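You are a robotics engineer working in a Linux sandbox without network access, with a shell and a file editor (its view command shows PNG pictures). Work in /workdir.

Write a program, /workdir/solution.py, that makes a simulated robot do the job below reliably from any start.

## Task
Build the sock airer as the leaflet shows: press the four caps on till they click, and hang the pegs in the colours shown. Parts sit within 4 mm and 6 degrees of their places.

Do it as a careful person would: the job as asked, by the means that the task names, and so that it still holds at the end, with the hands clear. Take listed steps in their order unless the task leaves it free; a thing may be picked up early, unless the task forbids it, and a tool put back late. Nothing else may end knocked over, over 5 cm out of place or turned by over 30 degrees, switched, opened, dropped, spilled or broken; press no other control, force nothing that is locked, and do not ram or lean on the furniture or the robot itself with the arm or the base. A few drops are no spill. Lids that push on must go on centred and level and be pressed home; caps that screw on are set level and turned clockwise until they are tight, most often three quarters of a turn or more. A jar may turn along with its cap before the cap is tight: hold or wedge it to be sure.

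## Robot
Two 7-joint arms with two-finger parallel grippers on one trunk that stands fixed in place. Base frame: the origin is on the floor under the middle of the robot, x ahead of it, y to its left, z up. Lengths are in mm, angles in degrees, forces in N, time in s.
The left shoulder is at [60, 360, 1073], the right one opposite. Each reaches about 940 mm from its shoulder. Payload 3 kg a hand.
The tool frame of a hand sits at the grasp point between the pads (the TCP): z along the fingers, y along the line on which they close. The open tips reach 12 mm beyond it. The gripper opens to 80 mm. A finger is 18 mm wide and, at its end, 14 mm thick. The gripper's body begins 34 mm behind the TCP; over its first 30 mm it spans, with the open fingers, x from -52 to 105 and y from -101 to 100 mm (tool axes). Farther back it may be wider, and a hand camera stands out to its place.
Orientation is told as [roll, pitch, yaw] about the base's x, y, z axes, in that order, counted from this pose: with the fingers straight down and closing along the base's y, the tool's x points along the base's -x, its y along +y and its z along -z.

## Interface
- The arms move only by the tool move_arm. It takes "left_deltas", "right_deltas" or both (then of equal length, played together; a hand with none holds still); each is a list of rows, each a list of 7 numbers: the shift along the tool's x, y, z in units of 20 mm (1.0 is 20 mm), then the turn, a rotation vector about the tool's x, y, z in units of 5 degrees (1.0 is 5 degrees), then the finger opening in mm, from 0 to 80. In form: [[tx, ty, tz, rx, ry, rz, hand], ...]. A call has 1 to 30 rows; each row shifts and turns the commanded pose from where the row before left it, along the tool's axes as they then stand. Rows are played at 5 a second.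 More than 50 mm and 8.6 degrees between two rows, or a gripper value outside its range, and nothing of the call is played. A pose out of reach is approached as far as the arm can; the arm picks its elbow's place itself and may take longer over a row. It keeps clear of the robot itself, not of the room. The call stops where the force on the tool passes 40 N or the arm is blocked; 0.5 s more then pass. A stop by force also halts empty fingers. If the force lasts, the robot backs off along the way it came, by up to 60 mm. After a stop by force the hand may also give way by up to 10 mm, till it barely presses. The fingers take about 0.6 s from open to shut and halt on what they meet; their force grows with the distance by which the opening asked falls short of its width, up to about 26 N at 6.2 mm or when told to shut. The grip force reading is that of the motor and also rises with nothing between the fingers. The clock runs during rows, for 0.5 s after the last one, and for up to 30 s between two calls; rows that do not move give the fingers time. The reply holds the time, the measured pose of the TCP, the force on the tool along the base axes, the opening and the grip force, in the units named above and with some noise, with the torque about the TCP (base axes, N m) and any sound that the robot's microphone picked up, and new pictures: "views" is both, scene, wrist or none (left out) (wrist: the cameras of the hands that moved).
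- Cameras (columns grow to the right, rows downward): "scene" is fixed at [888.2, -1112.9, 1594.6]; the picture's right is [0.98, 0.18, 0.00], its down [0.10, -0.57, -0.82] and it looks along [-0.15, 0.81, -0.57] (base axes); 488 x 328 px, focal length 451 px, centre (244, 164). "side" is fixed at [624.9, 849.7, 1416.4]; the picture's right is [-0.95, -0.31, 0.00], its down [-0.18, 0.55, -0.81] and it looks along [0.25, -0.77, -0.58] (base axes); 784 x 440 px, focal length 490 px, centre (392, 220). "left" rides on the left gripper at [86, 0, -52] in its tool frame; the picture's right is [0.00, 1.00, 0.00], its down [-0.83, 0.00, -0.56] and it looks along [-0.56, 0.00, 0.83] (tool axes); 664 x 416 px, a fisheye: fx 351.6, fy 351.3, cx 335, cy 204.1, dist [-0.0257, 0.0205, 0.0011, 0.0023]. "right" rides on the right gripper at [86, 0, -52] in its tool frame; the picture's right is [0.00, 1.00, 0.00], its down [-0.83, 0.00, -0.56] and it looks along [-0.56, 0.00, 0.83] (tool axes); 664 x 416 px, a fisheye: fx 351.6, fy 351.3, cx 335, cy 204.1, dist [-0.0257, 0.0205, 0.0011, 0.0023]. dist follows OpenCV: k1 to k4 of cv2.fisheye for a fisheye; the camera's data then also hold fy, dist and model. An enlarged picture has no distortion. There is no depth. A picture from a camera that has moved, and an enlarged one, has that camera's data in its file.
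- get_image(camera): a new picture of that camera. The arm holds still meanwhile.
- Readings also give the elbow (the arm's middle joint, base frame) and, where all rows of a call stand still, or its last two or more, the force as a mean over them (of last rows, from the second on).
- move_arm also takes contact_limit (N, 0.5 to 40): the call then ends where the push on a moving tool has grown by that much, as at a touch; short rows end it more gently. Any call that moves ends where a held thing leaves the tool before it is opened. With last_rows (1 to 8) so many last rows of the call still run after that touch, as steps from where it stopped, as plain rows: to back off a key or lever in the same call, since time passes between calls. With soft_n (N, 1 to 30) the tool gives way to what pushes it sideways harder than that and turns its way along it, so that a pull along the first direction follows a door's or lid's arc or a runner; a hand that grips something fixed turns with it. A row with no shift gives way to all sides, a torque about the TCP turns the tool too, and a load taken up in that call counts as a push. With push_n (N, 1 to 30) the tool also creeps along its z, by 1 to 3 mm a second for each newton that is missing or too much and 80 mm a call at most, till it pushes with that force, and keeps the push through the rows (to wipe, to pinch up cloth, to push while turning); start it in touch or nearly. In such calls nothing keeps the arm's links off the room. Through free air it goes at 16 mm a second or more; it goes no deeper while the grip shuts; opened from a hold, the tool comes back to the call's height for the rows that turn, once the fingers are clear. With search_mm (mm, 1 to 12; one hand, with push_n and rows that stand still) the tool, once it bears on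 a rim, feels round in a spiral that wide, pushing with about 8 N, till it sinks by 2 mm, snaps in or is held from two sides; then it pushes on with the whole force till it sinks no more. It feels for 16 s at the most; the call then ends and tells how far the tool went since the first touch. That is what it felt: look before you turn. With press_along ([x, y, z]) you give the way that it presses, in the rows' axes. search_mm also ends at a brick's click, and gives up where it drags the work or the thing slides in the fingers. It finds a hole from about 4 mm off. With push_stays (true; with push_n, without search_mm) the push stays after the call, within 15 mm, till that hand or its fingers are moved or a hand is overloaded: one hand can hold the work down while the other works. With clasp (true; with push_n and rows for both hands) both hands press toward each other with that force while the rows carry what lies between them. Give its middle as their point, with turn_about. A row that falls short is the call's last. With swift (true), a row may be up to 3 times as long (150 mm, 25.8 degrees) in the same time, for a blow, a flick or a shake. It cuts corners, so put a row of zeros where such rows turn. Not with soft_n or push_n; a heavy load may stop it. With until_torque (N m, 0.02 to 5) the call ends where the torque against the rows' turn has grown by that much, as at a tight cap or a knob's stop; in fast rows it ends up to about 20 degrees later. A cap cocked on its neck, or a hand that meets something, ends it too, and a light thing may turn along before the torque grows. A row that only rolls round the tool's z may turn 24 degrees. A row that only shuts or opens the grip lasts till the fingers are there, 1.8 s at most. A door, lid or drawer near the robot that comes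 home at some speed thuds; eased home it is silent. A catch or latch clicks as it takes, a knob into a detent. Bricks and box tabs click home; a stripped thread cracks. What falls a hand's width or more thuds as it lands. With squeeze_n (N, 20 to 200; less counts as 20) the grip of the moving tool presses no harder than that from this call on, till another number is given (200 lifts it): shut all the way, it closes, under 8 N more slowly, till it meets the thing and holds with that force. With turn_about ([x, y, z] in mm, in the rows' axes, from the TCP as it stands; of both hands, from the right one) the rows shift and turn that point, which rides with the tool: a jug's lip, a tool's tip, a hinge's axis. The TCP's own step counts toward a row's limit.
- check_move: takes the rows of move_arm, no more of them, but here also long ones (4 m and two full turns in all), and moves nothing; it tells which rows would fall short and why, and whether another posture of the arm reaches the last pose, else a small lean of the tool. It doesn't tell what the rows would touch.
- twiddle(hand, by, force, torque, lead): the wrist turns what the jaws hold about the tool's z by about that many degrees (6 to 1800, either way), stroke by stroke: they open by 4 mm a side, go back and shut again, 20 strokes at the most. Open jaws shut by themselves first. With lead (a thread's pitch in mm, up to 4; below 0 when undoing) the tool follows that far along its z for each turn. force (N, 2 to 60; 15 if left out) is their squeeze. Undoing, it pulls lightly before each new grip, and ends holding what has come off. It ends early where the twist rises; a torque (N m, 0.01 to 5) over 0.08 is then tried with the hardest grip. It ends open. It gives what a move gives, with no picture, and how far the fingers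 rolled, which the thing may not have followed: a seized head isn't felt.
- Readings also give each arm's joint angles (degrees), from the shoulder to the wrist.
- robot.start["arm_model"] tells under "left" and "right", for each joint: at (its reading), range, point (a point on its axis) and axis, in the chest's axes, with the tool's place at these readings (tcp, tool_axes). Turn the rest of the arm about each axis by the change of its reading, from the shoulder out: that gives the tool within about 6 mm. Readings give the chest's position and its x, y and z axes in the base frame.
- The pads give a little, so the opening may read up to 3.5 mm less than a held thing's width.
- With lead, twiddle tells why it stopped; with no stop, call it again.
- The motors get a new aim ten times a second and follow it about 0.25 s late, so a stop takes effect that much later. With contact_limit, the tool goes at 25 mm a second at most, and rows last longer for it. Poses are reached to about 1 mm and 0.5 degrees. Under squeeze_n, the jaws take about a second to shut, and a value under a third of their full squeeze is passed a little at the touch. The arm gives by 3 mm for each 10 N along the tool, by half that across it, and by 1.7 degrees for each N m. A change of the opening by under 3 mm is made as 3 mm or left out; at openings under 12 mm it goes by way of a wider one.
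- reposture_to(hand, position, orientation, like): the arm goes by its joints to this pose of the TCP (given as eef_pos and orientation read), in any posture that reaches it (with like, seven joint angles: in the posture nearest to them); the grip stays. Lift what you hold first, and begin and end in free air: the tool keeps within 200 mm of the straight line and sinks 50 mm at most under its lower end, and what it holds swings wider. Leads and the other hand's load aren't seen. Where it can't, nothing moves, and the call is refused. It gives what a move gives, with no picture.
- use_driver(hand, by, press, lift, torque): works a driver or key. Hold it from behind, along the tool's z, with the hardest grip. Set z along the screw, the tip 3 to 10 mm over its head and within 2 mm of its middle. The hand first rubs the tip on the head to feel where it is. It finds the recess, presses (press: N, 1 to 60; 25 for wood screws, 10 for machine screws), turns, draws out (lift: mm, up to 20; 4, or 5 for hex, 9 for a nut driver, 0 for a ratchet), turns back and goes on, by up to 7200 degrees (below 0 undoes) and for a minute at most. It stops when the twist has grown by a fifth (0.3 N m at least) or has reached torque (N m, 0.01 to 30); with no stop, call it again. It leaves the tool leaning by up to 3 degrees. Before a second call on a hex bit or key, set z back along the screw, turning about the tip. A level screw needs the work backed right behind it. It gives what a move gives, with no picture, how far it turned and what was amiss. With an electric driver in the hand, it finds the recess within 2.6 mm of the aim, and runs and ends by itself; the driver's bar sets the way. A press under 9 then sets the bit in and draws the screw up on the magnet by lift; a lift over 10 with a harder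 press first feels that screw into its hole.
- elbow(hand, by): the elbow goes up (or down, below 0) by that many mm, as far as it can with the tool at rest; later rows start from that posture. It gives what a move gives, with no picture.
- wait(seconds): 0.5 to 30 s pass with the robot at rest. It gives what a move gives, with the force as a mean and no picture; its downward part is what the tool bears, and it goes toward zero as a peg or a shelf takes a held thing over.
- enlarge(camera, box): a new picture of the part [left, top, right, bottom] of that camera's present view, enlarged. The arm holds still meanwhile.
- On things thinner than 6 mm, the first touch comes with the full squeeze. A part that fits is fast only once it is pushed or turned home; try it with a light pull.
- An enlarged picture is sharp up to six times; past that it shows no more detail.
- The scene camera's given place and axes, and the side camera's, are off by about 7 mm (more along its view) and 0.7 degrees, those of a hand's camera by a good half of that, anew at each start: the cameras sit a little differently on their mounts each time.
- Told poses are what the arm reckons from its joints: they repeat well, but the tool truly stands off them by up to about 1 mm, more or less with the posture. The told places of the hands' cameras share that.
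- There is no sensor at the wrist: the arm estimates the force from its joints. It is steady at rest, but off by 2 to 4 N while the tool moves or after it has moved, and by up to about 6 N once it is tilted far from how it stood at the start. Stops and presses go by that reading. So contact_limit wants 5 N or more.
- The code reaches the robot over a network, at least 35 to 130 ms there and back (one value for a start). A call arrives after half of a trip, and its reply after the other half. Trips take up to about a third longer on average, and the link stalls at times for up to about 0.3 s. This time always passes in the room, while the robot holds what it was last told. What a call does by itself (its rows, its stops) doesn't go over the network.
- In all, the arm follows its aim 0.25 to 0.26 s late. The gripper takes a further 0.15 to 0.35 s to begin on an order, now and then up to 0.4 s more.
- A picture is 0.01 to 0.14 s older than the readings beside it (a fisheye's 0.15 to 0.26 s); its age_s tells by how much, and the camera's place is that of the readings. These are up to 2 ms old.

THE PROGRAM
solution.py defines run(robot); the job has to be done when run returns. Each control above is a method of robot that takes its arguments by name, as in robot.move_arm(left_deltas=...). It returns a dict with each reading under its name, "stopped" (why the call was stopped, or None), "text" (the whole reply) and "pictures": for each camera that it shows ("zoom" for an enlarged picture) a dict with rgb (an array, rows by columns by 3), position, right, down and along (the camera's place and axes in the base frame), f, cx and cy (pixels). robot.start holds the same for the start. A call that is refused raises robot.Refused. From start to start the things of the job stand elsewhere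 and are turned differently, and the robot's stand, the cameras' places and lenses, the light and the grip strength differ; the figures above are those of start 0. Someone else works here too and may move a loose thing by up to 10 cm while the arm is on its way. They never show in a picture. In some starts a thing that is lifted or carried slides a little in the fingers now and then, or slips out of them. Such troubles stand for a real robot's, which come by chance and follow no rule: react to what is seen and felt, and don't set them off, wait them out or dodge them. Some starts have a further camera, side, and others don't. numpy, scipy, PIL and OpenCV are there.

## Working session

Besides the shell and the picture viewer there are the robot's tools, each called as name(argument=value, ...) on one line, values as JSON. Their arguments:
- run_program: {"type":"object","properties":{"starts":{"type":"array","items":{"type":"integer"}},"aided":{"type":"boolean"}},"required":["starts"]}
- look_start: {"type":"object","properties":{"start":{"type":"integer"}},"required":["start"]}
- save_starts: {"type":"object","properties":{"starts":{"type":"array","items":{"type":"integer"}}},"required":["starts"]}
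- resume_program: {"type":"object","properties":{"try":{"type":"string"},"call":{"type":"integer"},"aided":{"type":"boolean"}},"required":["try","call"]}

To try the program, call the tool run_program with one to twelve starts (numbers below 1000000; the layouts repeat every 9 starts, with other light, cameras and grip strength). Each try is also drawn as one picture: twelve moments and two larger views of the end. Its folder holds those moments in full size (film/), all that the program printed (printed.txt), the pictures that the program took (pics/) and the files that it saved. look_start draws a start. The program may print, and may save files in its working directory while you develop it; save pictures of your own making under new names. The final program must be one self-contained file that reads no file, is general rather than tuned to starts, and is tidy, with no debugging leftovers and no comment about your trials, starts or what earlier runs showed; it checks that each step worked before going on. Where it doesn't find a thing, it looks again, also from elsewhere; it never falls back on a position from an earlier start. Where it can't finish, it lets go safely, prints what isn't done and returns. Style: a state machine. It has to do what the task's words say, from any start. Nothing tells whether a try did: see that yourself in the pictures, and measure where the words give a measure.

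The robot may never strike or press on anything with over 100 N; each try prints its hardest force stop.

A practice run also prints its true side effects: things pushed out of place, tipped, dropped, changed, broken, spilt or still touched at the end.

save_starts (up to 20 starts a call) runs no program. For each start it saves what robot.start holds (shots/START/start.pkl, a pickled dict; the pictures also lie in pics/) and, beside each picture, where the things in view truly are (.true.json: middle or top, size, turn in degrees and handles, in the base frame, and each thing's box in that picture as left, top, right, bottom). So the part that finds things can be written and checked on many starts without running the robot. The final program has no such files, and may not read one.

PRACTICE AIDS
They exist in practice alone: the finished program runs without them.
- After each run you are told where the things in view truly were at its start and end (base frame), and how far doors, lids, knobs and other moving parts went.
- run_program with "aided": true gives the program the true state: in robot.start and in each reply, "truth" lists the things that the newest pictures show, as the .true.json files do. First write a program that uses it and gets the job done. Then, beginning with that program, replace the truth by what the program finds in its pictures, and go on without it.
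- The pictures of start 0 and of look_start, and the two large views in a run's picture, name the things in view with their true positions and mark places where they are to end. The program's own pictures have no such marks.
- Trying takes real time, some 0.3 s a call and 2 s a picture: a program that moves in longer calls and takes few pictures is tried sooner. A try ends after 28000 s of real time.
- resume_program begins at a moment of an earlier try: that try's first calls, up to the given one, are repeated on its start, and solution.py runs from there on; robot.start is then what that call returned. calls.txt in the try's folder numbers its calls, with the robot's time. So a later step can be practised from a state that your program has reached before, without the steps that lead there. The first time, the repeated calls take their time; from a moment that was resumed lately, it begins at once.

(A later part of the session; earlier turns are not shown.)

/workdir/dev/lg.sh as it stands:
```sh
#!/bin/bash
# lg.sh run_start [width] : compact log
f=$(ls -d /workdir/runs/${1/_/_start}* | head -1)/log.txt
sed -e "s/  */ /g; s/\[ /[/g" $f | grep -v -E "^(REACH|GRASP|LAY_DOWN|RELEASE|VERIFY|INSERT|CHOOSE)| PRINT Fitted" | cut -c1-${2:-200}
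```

View /workdir/view/a.png

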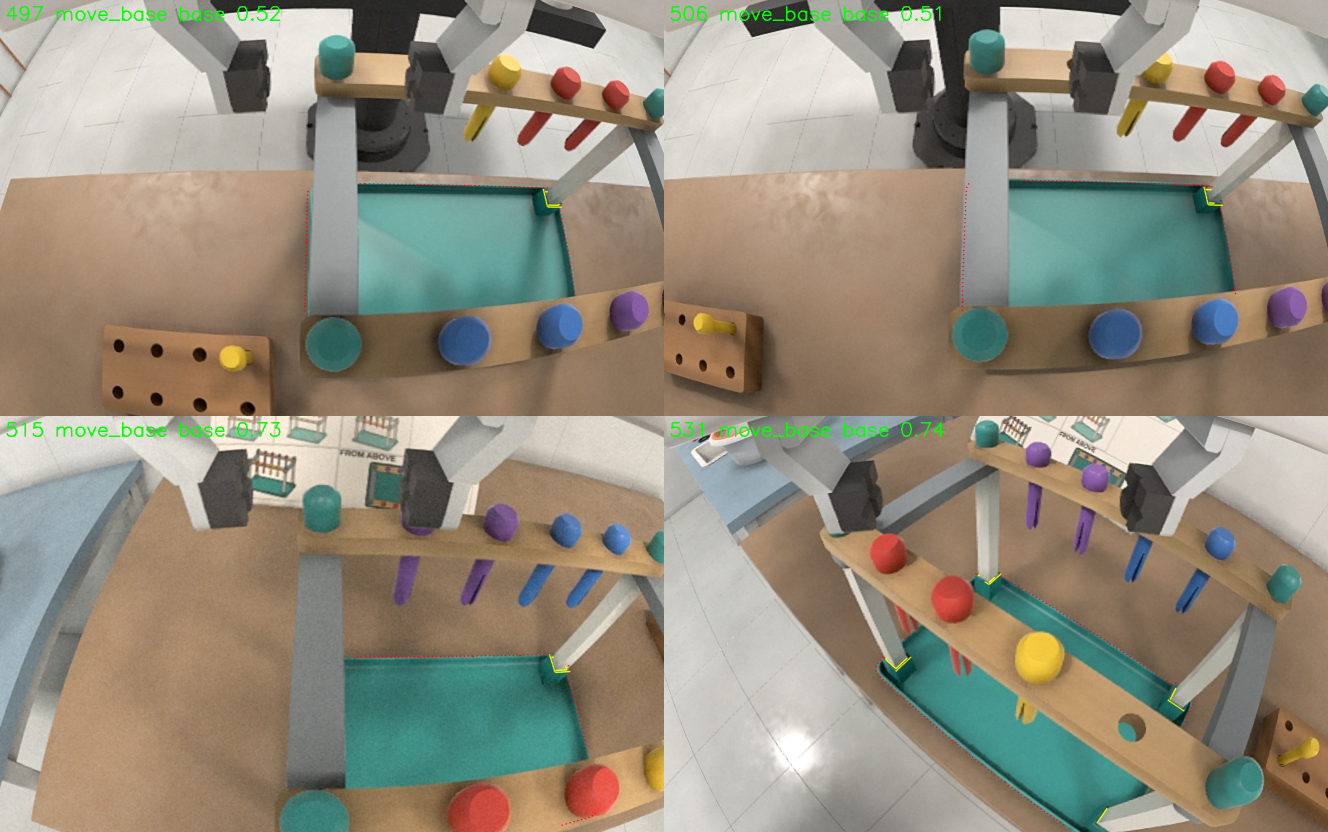

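```bash
cd /workdir; ls; wc -l src/*.py; ls dev; cd dev; ./lg.sh 027_103 330 | tail -60
```

```text
dev
pics
runs
shots
solution.py
src
src_ctx4
src_ctx7
start0
view
   149 src/a_geometry.py
   123 src/b_kinematics.py
   229 src/c_shapes.py
   218 src/d_vision.py
   179 src/e_arm.py
   307 src/f_finding.py
   180 src/g_scene.py
   479 src/h_planning.py
   453 src/i_builder.py
  2317 total
cal1.py
cal2.py
col.py
d1.py
dbg.py
dm.py
e1.py
e10.py
e11.py
e12.py
e13.py
e2.py
e3.py
e4.py
e5.py
e6.py
e7.py
e8.py
e9.py
e_b.npy
e_right0.npy
ed.py
f1.py
f2.py
f3.py
kfit.py
lay.py
layouts.pkl
ld.py
lg.sh
m1.log
m1.py
m2.log
m2.py
m3.py
m4.py
mk.py
mklay.py
mklay2.py
mock.log
mock.py
mont.py
multi.py
ov.py
p1.py
post.pkl
rf.py
s1.py
s2.py
sb.py
show.py
show.sh
st.py
t1.py
t10.py
t11.py
t12.py
t13.py
t14.py
t15.py
t16.py
t17.py
t18.py
t19.py
t2.py
t20.py
t3.py
t4.py
t5.py
t6.py
t7.py
t8.py
t9.py
tb.py
vt.py
w1.py
x1.py
x_haul.py
xlib.py
z.py
MOVE_BASE #534 t=881
 F [-0.7, 0.2, -0.4] [0.1, -0.13, -0.08] 79.9
 F [-0.2, -0.6, 0.9] [0.13, -0.13, -0.02] 79.9
 F [-0.6, 0.7, 0.2] [0.0, 0.0, -0.17] 79.9
 F [-1.7, 1.6, -0.2] [-0.32, -0.16, -0.08] 34.0
 F [-0.2, 0.5, -1.3] [-0.09, -0.05, -0.03] 34.0
 F [-0.6, 1.6, -1.4] [-0.33, -0.07, 0.0] 79.9
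 fit #541 base 0.64/239 e0.8 moved [-0.4 3.4 -0. ] [-0. -0. -0.4] err [-0.4 1.5 -0.1]
 #543 t=897 l 8.0 [759.7, 70.5, 941.0] F [-1.5, 2.3, -0.5] w 79.9 
 F [0.5, 2.2, -0.7] [-0.39, 0.13, 0.33] 79.9
 F [0.1, 3.1, -1.6] [-0.14, 0.08, 0.41] 79.9
 F [-1.1, 2.0, -0.7] [-0.17, 0.1, 0.34] 79.9
 F [-1.6, 1.7, -1.1] [-0.08, -0.06, 0.44] 79.9
 F [-1.4, 1.9, -2.1] [-0.28, -0.19, -0.02] 79.9
 F [-1.2, 1.6, -2.0] [-0.13, -0.15, -0.12] 79.9
 !! #550 wooden peg bar is at [681.0, 137.0, 937.0] model [688.3 136.3 938. ] 
 !! #550 red dolly peg is at [705.0, 138.0, 917.0] model [712.8 136.4 918. ] 
 !! #550 yellow dolly peg is at [656.0, 137.0, 916.0] model [663.3 136.1 918. ] 
 fit #550 base 0.59/231 e0.6 moved [-0.4 0.3 -0. ] [-0. 0. 0.6] err [1.7 -0.5 0.9]
REPORT model [686.7 63.5] -88.8
 base {'name': 'teal airer base', 'centre': [685.0, 64.0, 757.0], 'size': [300.0, 190.0, 36.0], 'yaw': -179.0, 'tilt': 0, 'foot_top_z': [738.0, 776.0]}
 [('leg', [-73.0, -130.0, 110.0]), ('leg', [-73.0, 126.0, 112.0]), ('leg', [73.0, 126.0, 112.0]), ('leg', [72.0, -130.0, 110.0]), ('rail', [0.0, 125.0, 186.0]), ('bar', [72.0, -3.0, 197.0]), ('rail', [-1.0, -131.0, 184.0]), ('bar', [-74.0, -4.0, 197.0])]
MOVE_BASE #552 t=912
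 fit #554 base 0.72/265 e0.6 moved [-0.1 0.3 -0. ] [0. -0. -0.6] err [1.7 -0.2 0.9]
 #556 t=918 l 8.0 [685.5, 137.4, 940.5] F [-0.4, 1.0, 0.0] w 79.9 
 F [-3.3, 1.6, 0.5] [-0.14, -0.07, -1.14] 80.2
 #558 t=922 l [638.0, 117.8, 942.4] F [0.1, 0.6, -0.3] w 79.9 HEARD pop, pop, pop, pop
 F [0.1, 0.6, -0.3] [-0.12, -0.06, -0.53] 79.9
 F [-0.2, 2.9, 2.0] [-0.19, 0.15, -0.86] 79.9
 F [-1.8, 3.0, 1.3] [-0.32, 0.02, -0.72] 79.9
 F [-0.5, 1.9, -1.6] [-0.18, -0.13, -0.15] 79.9
 F [-0.9, 0.4, -1.8] [-0.07, -0.16, -0.02] 79.9
 !! #563 teal airer base is at [687.0, 53.0, 758.0] model [687.1 61.1 757.9] 
 !! #563 white airer leg is at [607.0, -71.0, 852.0] model [611.7 -65.2 852. ] 
 !! #563 white airer leg is at [767.0, 177.0, 852.0] model [764.3 187.6 852. ] 
 !! #563 white airer leg is at [752.0, -79.0, 852.0] model [757.1 -68.8 852. ] 
 !! #563 grey end rail is at [694.0, 181.0, 926.0] model [691.2 188.7 926. ] 
 !! #563 wooden peg bar is at [760.0, 50.0, 938.0] model [761.3 58. 938. ] 
 !! #563 grey end rail is at [680.0, -74.0, 926.0] model [684.4 -67.6 926. ] 
 !! #563 wooden peg bar is at [614.0, 57.0, 938.0] model [614.1 65. 938. ] 
 !! #563 red dolly peg is at [615.0, 82.0, 918.0] model [614.9 89.5 918. ] 
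 !! #563 yellow dolly peg is at [613.0, 32.0, 918.0] model [613.4 40. 918. ] 
 !! #563 purple dolly peg is at [765.0, 124.0, 918.0] model [764.1 133.5 918. ] 
 !! #563 purple dolly peg is at [761.0, 75.0, 918.0] model [761.1 83.2 918. ] 
 !! #563 blue dolly peg is at [759.0, 25.0, 918.0] model [760.5 32.9 918. ] 
 fit #563 base 0.52/285 e0.7 moved [-0.2 10.6 -0. ] [-0. 0. -1.7] err [-0.1 18.7 -0.1]
 F [-1.6, 2.1, -1.8] [-0.32, -0.16, -0.06] 79.9
 F [-1.2, 2.5, -1.2] [-0.34, 0.0, -0.02] 79.9
 !! #566 white airer leg is at [621.0, 185.0, 852.0] model [622.4 203.9 852. ] 
 !! #566 red dolly peg is at [617.0, 132.0, 918.0] model [619.1 151. 918. ] 
REPORT model [686.9 71.7] -3.2
 base {'name': 'teal airer base', 'centre': [687.0, 53.0, 758.0], 'size': [300.0, 190.0, 36.0], 'yaw': -93.0, 'tilt': 0, 'foot_top_z': [740.0, 776.0]}
 [('leg', [-72.0, -147.0, 112.0]), ('leg', [-72.0, 109.0, 112.0]), ('leg', [74.0, 110.0, 112.0]), ('leg', [73.0, -147.0, 112.0]), ('rail', [1.0, 110.0, 186.0]), ('bar', [74.0, -18.0, 198.0]), ('rail', [1.0, -146.0, 186.0]), ('bar', [-72.0, -19.0, 198.0])]
MOVE_BASE #566 t=933
 fit #568 base 0.48/122 e0.4 moved [-0.2 -4.2 -0. ] [0. 0. -0.] err [-0.3 14.6 -0.1]
 #570 t=940 l 8.0 [694.7, 195.1, 944.4] F [-1.3, 1.5, -0.3] w 43.9 STOP 
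 TROUBLE the fingers met something over the base
 PRINT halt move_base the fingers met something over the base
 PRINT halted at 570
END t=940 calls 570 cpu 8 rss 100
```

```bash
cd /workdir/src; cat a_geometry.py b_kinematics.py c_shapes.py
```

```text
"""Builds the sock airer that the leaflet shows.

The job runs as a state machine (class Builder).  Lengths are in mm, angles in
degrees, poses are 4 x 4 matrices in the robot's base frame.
"""
import itertools
from collections import Counter
from contextlib import contextmanager
from dataclasses import dataclass, field, replace
from enum import Enum, auto

import cv2
import numpy as np
from scipy.spatial.transform import Rotation

# --------------------------------------------------------------------------
# Geometry
# --------------------------------------------------------------------------

X, Y, UP = np.eye(3)
FINGERS_DOWN = np.diag([-1.0, 1.0, -1.0])


class Trouble(Exception):
    """A step did not work out; the state machine looks again and retries."""


def unit(v):
    v = np.asarray(v, float)
    return v / np.maximum(np.linalg.norm(v, axis=-1, keepdims=True), 1e-9)


def turn(axis, degrees):
    return Rotation.from_rotvec(np.radians(degrees) * np.asarray(axis, float)).as_matrix()


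def pose_of(position=(0, 0, 0), axes=np.eye(3)):
    pose = np.eye(4)
    pose[:3, :3], pose[:3, 3] = axes, position
    return pose


def flat_pose(x, y, z, yaw):
    return pose_of((x, y, z), turn(UP, yaw))


def shifted(pose, by):
    pose = np.array(pose, float)
    pose[..., :3, 3] += by
    return pose


def raised(pose, by):
    return shifted(pose, by * UP)


def inverse(pose):
    return np.linalg.inv(pose)


def place(pose, points):
    return np.asarray(points, float) @ pose[:3, :3].T + pose[:3, 3]


def heading(vector):
    return np.degrees(np.arctan2(vector[1], vector[0]))


def direction(degrees):
    return turn(UP, degrees) @ X


def wrapped(degrees, period=360.0):
    return (degrees + period / 2) % period - period / 2


def angle_between(a, b):
    return np.degrees(np.arccos(np.clip(unit(a) @ unit(b), -1, 1)))


def apart(a, b):
    """Distance and angle between two poses."""
    angle = Rotation.from_matrix(a[:3, :3].T @ b[:3, :3]).magnitude()
    return np.linalg.norm(a[:3, 3] - b[:3, 3]), np.degrees(angle)


def aligning(a, b):
    """The shortest rotation that takes direction a to direction b."""
    axis = np.cross(a, b)
    if np.linalg.norm(axis) < 1e-6:
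        axis = np.cross(a, X if abs(unit(a)[0]) < 0.9 else Y)
    return turn(unit(axis), angle_between(a, b))


def hand_axes(yaw, lean=0.0):
    """Tool axes: straight down, turned by yaw, then leant so that the camera rises."""
    return turn(UP, yaw) @ turn(Y, lean) @ FINGERS_DOWN


def grid(*ranges):
    return np.array(list(itertools.product(*ranges)), float)


class Boxes:
    """A set of oriented boxes, for clearances and lines of sight."""
    FAR = 110.0

    def __init__(self, items):
        self.poses = np.array([pose for pose, _ in items]).reshape(-1, 4, 4)
        self.halves = np.array([half for _, half in items], float).reshape(-1, 3)
        self.spans = np.einsum("nab,nb->na", np.abs(self.poses[:, :3, :3]), self.halves)

    def distance(self, points):
        """Signed distance from each point to the nearest box, up to FAR."""
        points = np.asarray(points, np.float32)
        flat = points.reshape(-1, 3)
        nearest = np.full(len(flat), self.FAR, np.float32)
        low, high = flat.min(0, initial=1e9) - self.FAR, flat.max(0, initial=-1e9) + self.FAR
        near = np.all((self.poses[:, :3, 3] + self.spans > low) & (self.poses[:, :3, 3] - self.spans < high), axis=1)
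        for pose, half in zip(self.poses[near].astype(np.float32), self.halves[near].astype(np.float32)):
            a, b, c = (np.abs((flat - pose[:3, 3]) @ pose[:3, :3]) - half).T
            outside = np.sqrt(np.maximum(a, 0) ** 2 + np.maximum(b, 0) ** 2 + np.maximum(c, 0) ** 2)
            nearest = np.minimum(nearest, outside + np.minimum(np.maximum(np.maximum(a, b), c), 0))
        return nearest.reshape(points.shape[:-1])

    def first_hit(self, eye, rays, margin=0.0):
        """How far each ray runs from the eye before it meets a box."""
        nearest = np.full(len(rays), 1e4)
        for pose, half in zip(self.poses, self.halves + margin):
            start, ray = (eye - pose[:3, 3]) @ pose[:3, :3], rays @ pose[:3, :3] + 1e-12
            a, b = (-half - start) / ray, (half - start) / ray
            enter, leave = np.minimum(a, b).max(1), np.maximum(a, b).min(1)
            nearest = np.where((enter < leave) & (leave > 0), np.minimum(enter, nearest), nearest)
        return nearest

    def hide(self, eye, points, margin=0.0):
        """Which points have a box between them and the eye."""
        return self.first_hit(eye, unit(points - eye), margin) < np.linalg.norm(points - eye, axis=1) - 1.5 * margin


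def box(xs, ys, zs):
    """An axis-parallel box as (pose, half sizes)."""
    spans = np.array([xs, ys, zs], float)
    return pose_of(spans.mean(1)), np.abs(spans[:, 1] - spans[:, 0]) / 2


def placed_boxes(pose, items):
    return [(pose @ local, half) for local, half in items]


# --------------------------------------------------------------------------
# The arm's kinematics and bulk
# --------------------------------------------------------------------------

TIP = 12.1            # how far the finger tips reach beyond the TCP
FINGER_HALF = 9.0     # half of a finger's width
REST_POSTURE = np.array([0.0, 30.0, 0.0, 120.0, 0.0, 40.0, 0.0])
ELBOW_BEND = 46.0     # least bend of the elbow; straighter, the arm sticks


def balls(points, radius):
    return np.c_[points, np.full(len(points), radius)]


def finger_balls(opening):
    tips = grid((-7, 0, 7), (2, 7, 12.4), (10.1, 4, -3))
    shanks = grid((-6, 6), (5, 16), (-14,)), grid((-6, 6), (8, 22), (-27,))
    one = np.vstack([balls(tips, 2), balls(shanks[0], 5), balls(shanks[1], 6)])
    one[:, 1] += opening / 2
    return np.vstack([one, one * (1, -1, 1, 1)])


PALM_BALLS = np.vstack([
    balls(grid((-9, 9), np.linspace(-88, 88, 9), (-48,)), 14),
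    balls(grid((0,), np.linspace(-72, 72, 5), (-78,)), 32),
    balls(grid((-38,), (-14, 14), (-58, -78, -98)), 15),
    [(92, 0, -62, 21), (70, 0, -82, 11), (50, 0, -96, 11)],
    balls(grid((0,), (0,), (-130, -170, -210, -245)), 52),
    balls(grid((0,), (-60, 60), (-122,)), 30)])


def hand_boxes(opening):
    """What the hand hides from its own camera, in the tool frame."""
    items = [box((-32, 32), (-102, 102), (-105, -38)), box((-18, 18), (-102, 102), (-40, -33))]
    for side in (1, -1):
        inner = opening / 2
        items.append(box((-9.5, 9.5), (side * inner, side * (inner + 14.5)), (-10, 9.5)))
        items.append(box((-11, 11), (side * (inner + 6), side * (inner + 28)), (-36, -6)))
    return items


class Kinematics:
    """Forward and inverse kinematics of one arm, for many poses at a time."""

    def __init__(self, model, chest, inward):
        self.at = np.array(model["at"], float)
        self.low, self.high = np.array(model["range"], float).T
        self.points = place(chest, model["point"])
        self.axes = unit(np.array(model["axis"]) @ chest[:3, :3].T)
        axes = Rotation.from_matrix(np.array(model["tool_axes"]).T).as_matrix()
        self.tool = chest @ pose_of(model["tcp"], axes)
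        self.shoulder = self.points[0]
        self.link_balls = self._link_balls(inward)

    def _link_balls(self, inward):
        """Balls round the forearm and wrist; the forearm's strut lies on the inner side."""
        wrist, back = self.points[5], unit(self.points[3] - self.points[5])
        along = self.axes[4] * np.sign(self.axes[4] @ back)
        strut = self.axes[5] * np.sign(self.axes[5] @ self.axes[3]) * inward
        spots = [(0, -5, 58), (0, 35, 58), (0, 75, 55), (55, 85, 42), (110, 80, 40), (165, 55, 52),
                 (215, 10, 62), (280, 0, 62), (345, 0, 62)]
        items = [(*(wrist + a * along + b * strut), r) for a, b, r in spots]
        return np.array(items + [(*(self.points[3] + b * strut), 68) for b in (-50, 50)])

    def links(self, joints):
        """The motion of each link from the model's posture: (7, n, 4, 4)."""
        motion, result = np.broadcast_to(np.eye(4), (len(joints), 4, 4)), []
        for point, axis, angle in zip(self.points, self.axes, np.radians(joints - self.at).T):
            cross = np.cross(np.eye(3), axis)
            step = np.tile(np.eye(4), (len(joints), 1, 1))
            step[:, :3, :3] += (np.sin(angle)[:, None, None] * cross
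                                + (1 - np.cos(angle))[:, None, None] * (cross @ cross))
            step[:, :3, 3] = point - step[:, :3, :3] @ point
            motion = motion @ step
            result.append(motion)
        return np.array(result)

    def _linearised(self, joints, poses):
        links = self.links(joints)
        tool = links[-1] @ self.tool
        axes = np.einsum("jnab,jb->nja", links[:, :, :3, :3], self.axes)
        points = np.einsum("jnab,jb->nja", links[:, :, :3, :3], self.points)
        points += links[:, :, :3, 3].transpose(1, 0, 2)
        jacobian = np.concatenate([np.cross(axes, tool[:, None, :3, 3] - points) / 400, axes], 2)
        turns = Rotation.from_matrix(poses[:, :3, :3] @ tool[:, :3, :3].transpose(0, 2, 1)).as_rotvec()
        return jacobian.transpose(0, 2, 1), np.c_[(poses[:, :3, 3] - tool[:, :3, 3]) / 400, turns]

    def first_guess(self, poses):
        joints = np.tile(self.at, (len(poses), 1))
        joints[:, :6] = (0, 35, 0, 95, 0, 50)
        offset = poses[:, :3, 3] - self.shoulder
        joints[:, 0] = np.degrees(np.arctan2(offset[:, 1], offset[:, 0])) * np.sign(self.axes[0][2])
        links = self.links(joints)
        change = (links[-1] @ self.tool)[:, :3, :3].transpose(0, 2, 1) @ poses[:, :3, :3]
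        roll = np.degrees(np.arctan2(change[:, 1, 0] - change[:, 0, 1], change[:, 0, 0] + change[:, 1, 1]))
        middle = (self.low[6] + self.high[6]) / 2
        roll *= np.sign(self.axes[6] @ self.tool[:3, 2])
        joints[:, 6] = middle + wrapped(joints[:, 6] + roll - middle)
        return joints

    def solve(self, poses, guess=None, rounds=30):
        """The postures that the arm would take at these poses, and their margins in degrees."""
        poses = np.asarray(poses)
        joints = self.first_guess(poses) if guess is None else np.array(guess, float)
        for _ in range(rounds):
            jacobian, error = self._linearised(joints, poses)
            pull = -0.4 * np.radians(joints - REST_POSTURE)
            rest = error - np.einsum("nab,nb->na", jacobian, pull)
            gram = jacobian @ jacobian.transpose(0, 2, 1) + 1e-4 * np.eye(6)
            step = pull + np.einsum("nab,na->nb", jacobian, np.linalg.solve(gram, rest[..., None])[..., 0])
            joints += np.degrees(step / np.maximum(1, np.abs(step).max(1, keepdims=True) / 0.35))
            joints[:, 3] = np.maximum(joints[:, 3], ELBOW_BEND - 10)
        margins = np.minimum(joints - self.low, self.high - joints).min(1) - 8
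        margins = np.minimum(margins, joints[:, 3] - ELBOW_BEND)
        missed = np.linalg.norm(self._linearised(joints, poses)[1], axis=1) > 0.02
        return joints, np.where(missed, -90.0, margins)

    def arm_balls(self, joints):
        """Centres of the forearm's balls in these postures: (n, balls, 3)."""
        forearm = self.links(joints)[4]
        return self.link_balls[:, :3] @ forearm[:, :3, :3].transpose(0, 2, 1) + forearm[:, None, :3, 3]


# --------------------------------------------------------------------------
# The parts of the kit
# --------------------------------------------------------------------------

TABLE = 740.0
TRAY_HALF = np.array([95.8, 151.0])
TRAY_FLOOR, TRAY_RIM, SOCKET_TOP = 6.0, 16.6, 35.8
SOCKET_X, SOCKET_Y, SOCKET_HALF, MOUTH_HALF = 73.0, 128.0, 11.4, 8.3
LEG_SHOULDER, LEG_LENGTH = 174.0, 212.0
SLAT = 12.0           # thickness of rails and bars
PEG_HOLES = (75.0, 25.0, -25.0, -75.0)
PEG_NECK, PEG_LENGTH, PEG_IN_BLOCK = 68.0, 84.0, 4.0
CAP_HEIGHT = 19.5
BLOCK_HEIGHT, BLOCK_MARGIN = 32.0, 28.0
LEAFLET_HEIGHT = 270.0
ROWS = {"far": SOCKET_X, "near": -SOCKET_X}
SIDES = {"right": -SOCKET_Y, "left": SOCKET_Y}

# Colours as log(R/G) and log(B/G) less those of the table, and how far they may stray.
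COLOURS = {
    "table": (0.0, 0.0, 0.10), "teal": (-1.05, 0.21, 0.62), "white": (-0.20, 0.20, 0.15),
    "grey": (-0.27, 0.28, 0.17), "wood": (0.03, -0.15, 0.11), "red": (0.90, 0.10, 0.42),
    "yellow": (0.03, -1.05, 0.55), "purple": (0.17, 0.85, 0.36), "blue": (-0.58, 0.73, 0.36)}
PEG_COLOURS = ("red", "yellow", "purple", "blue")


def ring(radius, z, centre=(0, 0), count=32):
    angles = np.linspace(0, 2 * np.pi, count, endpoint=False)
    return np.c_[centre[0] + radius * np.cos(angles), centre[1] + radius * np.sin(angles), np.full(count, z)]


def lathe(*profile):
    return np.vstack([ring(radius, z) for radius, z in profile])


def rounded(half_x, half_y, radius, z):
    """The corners of a rectangle with rounded corners, counter-clockwise."""
    arcs = []
    for quarter, (sx, sy) in enumerate(((1, 1), (-1, 1), (-1, -1), (1, -1))):
        angles = np.radians(90 * quarter + np.linspace(0, 90, 5))
        arcs.append(np.c_[sx * (half_x - radius) + radius * np.cos(angles),
                          sy * (half_y - radius) + radius * np.sin(angles), np.full(5, z)])
    return np.vstack(arcs)


def along_loop(corners, spacing):
    """Evenly spaced points on a closed line, and its tangents there."""
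    loop = np.vstack([corners, corners[:1]])
    steps = np.diff(loop, axis=0)
    run = np.r_[0, np.cumsum(np.linalg.norm(steps, axis=1))]
    at = np.arange(spacing / 2, run[-1], spacing)
    index = np.searchsorted(run, at) - 1
    return loop[index] + unit(steps[index]) * (at - run[index])[:, None], unit(steps[index])


def face_edges(loops):
    """Edge points of a flat face, as rows of point, way out of the face, and face normal."""
    rows = []
    for corners, spacing, is_hole, normal in loops:
        points, tangents = along_loop(corners, spacing)
        out = np.cross(tangents, UP) * (-1 if is_hole else 1)
        rows.append(np.c_[points, out, np.tile(normal, (len(points), 1))])
    return np.vstack(rows)


@dataclass
class Shape:
    """What a part looks like and how much room it takes, in its own frame."""
    solids: list                 # convex pieces, for the outline
    boxes: list                  # for clearances and lines of sight
    creases: np.ndarray = field(default_factory=lambda: np.zeros((0, 9)))
    axis: int = 2                # the long axis, or the axis of a round part
    width: float = 0.0           # across the fingers

    def __post_init__(self):
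        self.corners = np.vstack(self.solids or [self.creases[:, :3]])
        self.centre = (self.corners.min(0) + self.corners.max(0)) / 2
        skins = [place(pose, grid(*[np.linspace(-h, h, max(2, int(h / 7) + 1)) for h in half]))
                 for pose, half in self.boxes]
        self.skin = np.vstack(skins or [self.corners])
        self.length = np.ptp(self.corners[:, self.axis])
        self.core = self.centre + np.outer(np.linspace(-0.45, 0.45, 19), self.length * np.eye(3)[self.axis])


def tiles(corners, along_x, along_y):
    """Cuts a slab into pieces, which stay convex in a fisheye's picture."""
    xs, ys = (np.linspace(corners[:, k].min(), corners[:, k].max(), n + 1) for k, n in enumerate((along_x, along_y)))
    return [np.unique(np.clip(corners, (xs[i], ys[j], -1e3), (xs[i + 1], ys[j + 1], 1e3)), axis=0)
            for i in range(along_x) for j in range(along_y)]


def slat_shape(half_length, half_width, holes):
    loops = []
    for side in (1, -1):
        z = side * SLAT / 2
        loops.append((rounded(half_length, half_width, 6, z), 4.0, False, side * UP))
        loops += [(ring(radius, z, (x, 0)), 1.3, True, side * UP) for x, radius in holes]
    body = np.vstack([rounded(half_length, half_width, 6, z) for z in (-SLAT / 2, SLAT / 2)])
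    bulk = box((-half_length, half_length), (-half_width, half_width), (-SLAT / 2, SLAT / 2))
    return Shape(tiles(body, 5, 1), [bulk], face_edges(loops), axis=0, width=2 * half_width)


def socket_edges():
    """The edges round a socket's top, and those at the foot of the chamfer in its mouth."""
    rows = []
    for out in map(direction, (0, 90, 180, 270)):
        across = np.linspace(-0.9, 0.9, 14)[:, None] * np.cross(UP, out)
        rows.append(np.c_[SOCKET_HALF * (out + across) + SOCKET_TOP * UP, np.tile((*-UP, *out), (14, 1))])
        rows.append(np.c_[MOUTH_HALF * (out + across) + (SOCKET_TOP - 1.7) * UP,
                          np.tile((*-out, *unit(UP - out)), (14, 1))])
    return np.vstack(rows)


def base_shape():
    hx, hy = TRAY_HALF
    levels = ((3.5, 0.0), (2.6, 2.0), (0.0, TRAY_RIM - 1.2), (1.0, TRAY_RIM))
    tray = np.vstack([rounded(hx - inset, hy - inset, 11 - inset, z) for inset, z in levels])
    solids, creases = tiles(tray, 3, 5), []
    boxes = [box((-hx, hx), (-hy, hy), (0, TRAY_FLOOR))]
    for side in (1, -1):
        boxes.append(box((side * (hx - 3), side * hx), (-hy, hy), (0, TRAY_RIM)))
        boxes.append(box((-hx, hx), (side * (hy - 3), side * hy), (0, TRAY_RIM)))
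    for x, y in grid((SOCKET_X, -SOCKET_X), (SOCKET_Y, -SOCKET_Y)):
        xs, ys = (x - SOCKET_HALF, x + SOCKET_HALF), (y - SOCKET_HALF, y + SOCKET_HALF)
        solids.append(grid(xs, ys, (TRAY_FLOOR, SOCKET_TOP)))
        boxes.append(box(xs, ys, (0, SOCKET_TOP)))
        creases.append(socket_edges() + np.r_[x, y, np.zeros(7)])
    return Shape(solids, boxes, np.vstack(creases), axis=1)


def leg_shape():
    def square(half, *heights):
        return grid((-half, half), (-half, half), heights)
    solids = [np.vstack([square(6, 0), square(8, 3, 60)]), square(8, 60, 120), square(8, 120, LEG_SHOULDER),
              lathe((5, LEG_SHOULDER), (5, LEG_LENGTH - 6), (1.9, LEG_LENGTH))]
    boxes = [box((-8, 8), (-8, 8), (0, LEG_SHOULDER)), box((-5, 5), (-5, 5), (LEG_SHOULDER, LEG_LENGTH))]
    return Shape(solids, boxes, width=16.0)


def peg_shape(sunk=0.0):
    tip = ((5.9, sunk),) if sunk else ((3.2, 0), (5, 4), (5.9, 9))
    solids = [lathe(*tip, (5.9, PEG_NECK)),
              lathe((8.8, PEG_NECK), (10, PEG_NECK + 2), (10, PEG_LENGTH - 4.6), (7, PEG_LENGTH))]
    boxes = [box((-5.5, 5.5), (-5.5, 5.5), (0, PEG_NECK)), box((-9.5, 9.5), (-9.5, 9.5), (PEG_NECK, PEG_LENGTH))]
    return Shape(solids, boxes, width=20.0)


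def cap_shape():
    solid = lathe((9.9, 0), (9.9, CAP_HEIGHT - 4.2), (8.6, CAP_HEIGHT - 1.7), (6.7, CAP_HEIGHT))
    bore = face_edges([(ring(6, 0), 1.3, True, -UP)])
    return Shape([solid], [box((-9.5, 9.5), (-9.5, 9.5), (0, CAP_HEIGHT))], bore, width=20.0)


def finger_shape(opening):
    """The edges of the black pads and grey fingers; the way out leads to the darker side."""
    edges = (((9, 9.45, -4.7), (9, 9.45, 8.3), -Y), ((9, 14.25, -4.7), (9, 14.25, 8.3), Y),
             ((9, 2.5, 9.3), (9, 8.4, 9.3), -UP), ((9, 10.4, 9.3), (9, 13.2, 9.3), UP),
             ((-9, 3, -5.6), (-9, 7.5, -5.6), UP), ((9, 16.7, -7.55), (9, 24.7, -20.05), (0, 0.84, 0.54)))
    rows = []
    for start, end, out in edges:
        points = np.linspace(start, end, int(np.linalg.norm(np.subtract(end, start)) / 0.7))
        rows.append(np.c_[points + opening / 2 * Y, np.tile((*out, *X), (len(points), 1))])
    rows = np.vstack(rows)
    return Shape([], [], np.vstack([rows, rows * np.tile((1, -1, 1), 3)]))


SHAPES = {
    "base": base_shape(), "leg": leg_shape(), "peg": peg_shape(), "cap": cap_shape(),
    "rail": slat_shape(86, 11, [(SOCKET_X, 5.7), (-SOCKET_X, 5.7)]),
    "bar": slat_shape(141, 13, [(SOCKET_Y, 5.5), (-SOCKET_Y, 5.5)] + [(x, 6.4) for x in PEG_HOLES])}
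PEG_ABOVE_BLOCK = peg_shape(BLOCK_HEIGHT - PEG_IN_BLOCK)
KIT_COLOURS = {"base": "teal", "leg": "white", "rail": "grey", "bar": "wood", "cap": "teal"}


# How a part can rest on a level surface: its pose above that surface.
ON_ITS_SIDE = turn(Y, -90)
RESTING = {
    "base": [np.eye(4)], "rail": [pose_of(SLAT / 2 * UP)], "bar": [pose_of(SLAT / 2 * UP)],
    "leg": [pose_of((LEG_LENGTH / 2, 0, 8), ON_ITS_SIDE)],
    "cap": [np.eye(4), pose_of((CAP_HEIGHT / 2, 0, 10), ON_ITS_SIDE), pose_of(CAP_HEIGHT * UP, turn(Y, 180))],
    "peg": [pose_of(PEG_IN_BLOCK * UP), pose_of((PEG_LENGTH / 2, 0, 5.5), turn(Y, -86.3))]}
# No grasp turns a cap from its top right onto its side, so it is let go at a tilt and tips over.
TIPPING_CAP = pose_of((8, 0, 16.5), turn(Y, -120))
LAID_DOWN = {**RESTING, "cap": RESTING["cap"][:2] + [TIPPING_CAP], "peg": RESTING["peg"][1:]}


@dataclass(eq=False)
class Part:
    kind: str
    colour: str
    pose: np.ndarray
    askew: bool = False      # it has fallen on something, and is not level on the table

    @property
    def shape(self):
        return SHAPES[self.kind]

    @property
    def centre(self):
        return place(self.pose, self.shape.centre)

    @property
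    def boxes(self):
        return placed_boxes(self.pose, self.shape.boxes)

    @property
    def skin(self):
        return place(self.pose, self.shape.skin)

    @property
    def core(self):
        return place(self.pose, self.shape.core)

    @property
    def upright(self):
        return self.pose[2, 2] > 0.9

    @property
    def in_block(self):
        return self.kind == "peg" and self.upright and not self.askew

    @property
    def off_level(self):
        """How far the part is from resting on the table."""
        return min(np.abs(self.core - place(resting, self.shape.core) - TABLE)[:, 2].max() for resting in RESTING[self.kind])

    def is_like(self, other):
        return (self.kind, self.colour) == (other.kind, other.colour)
```

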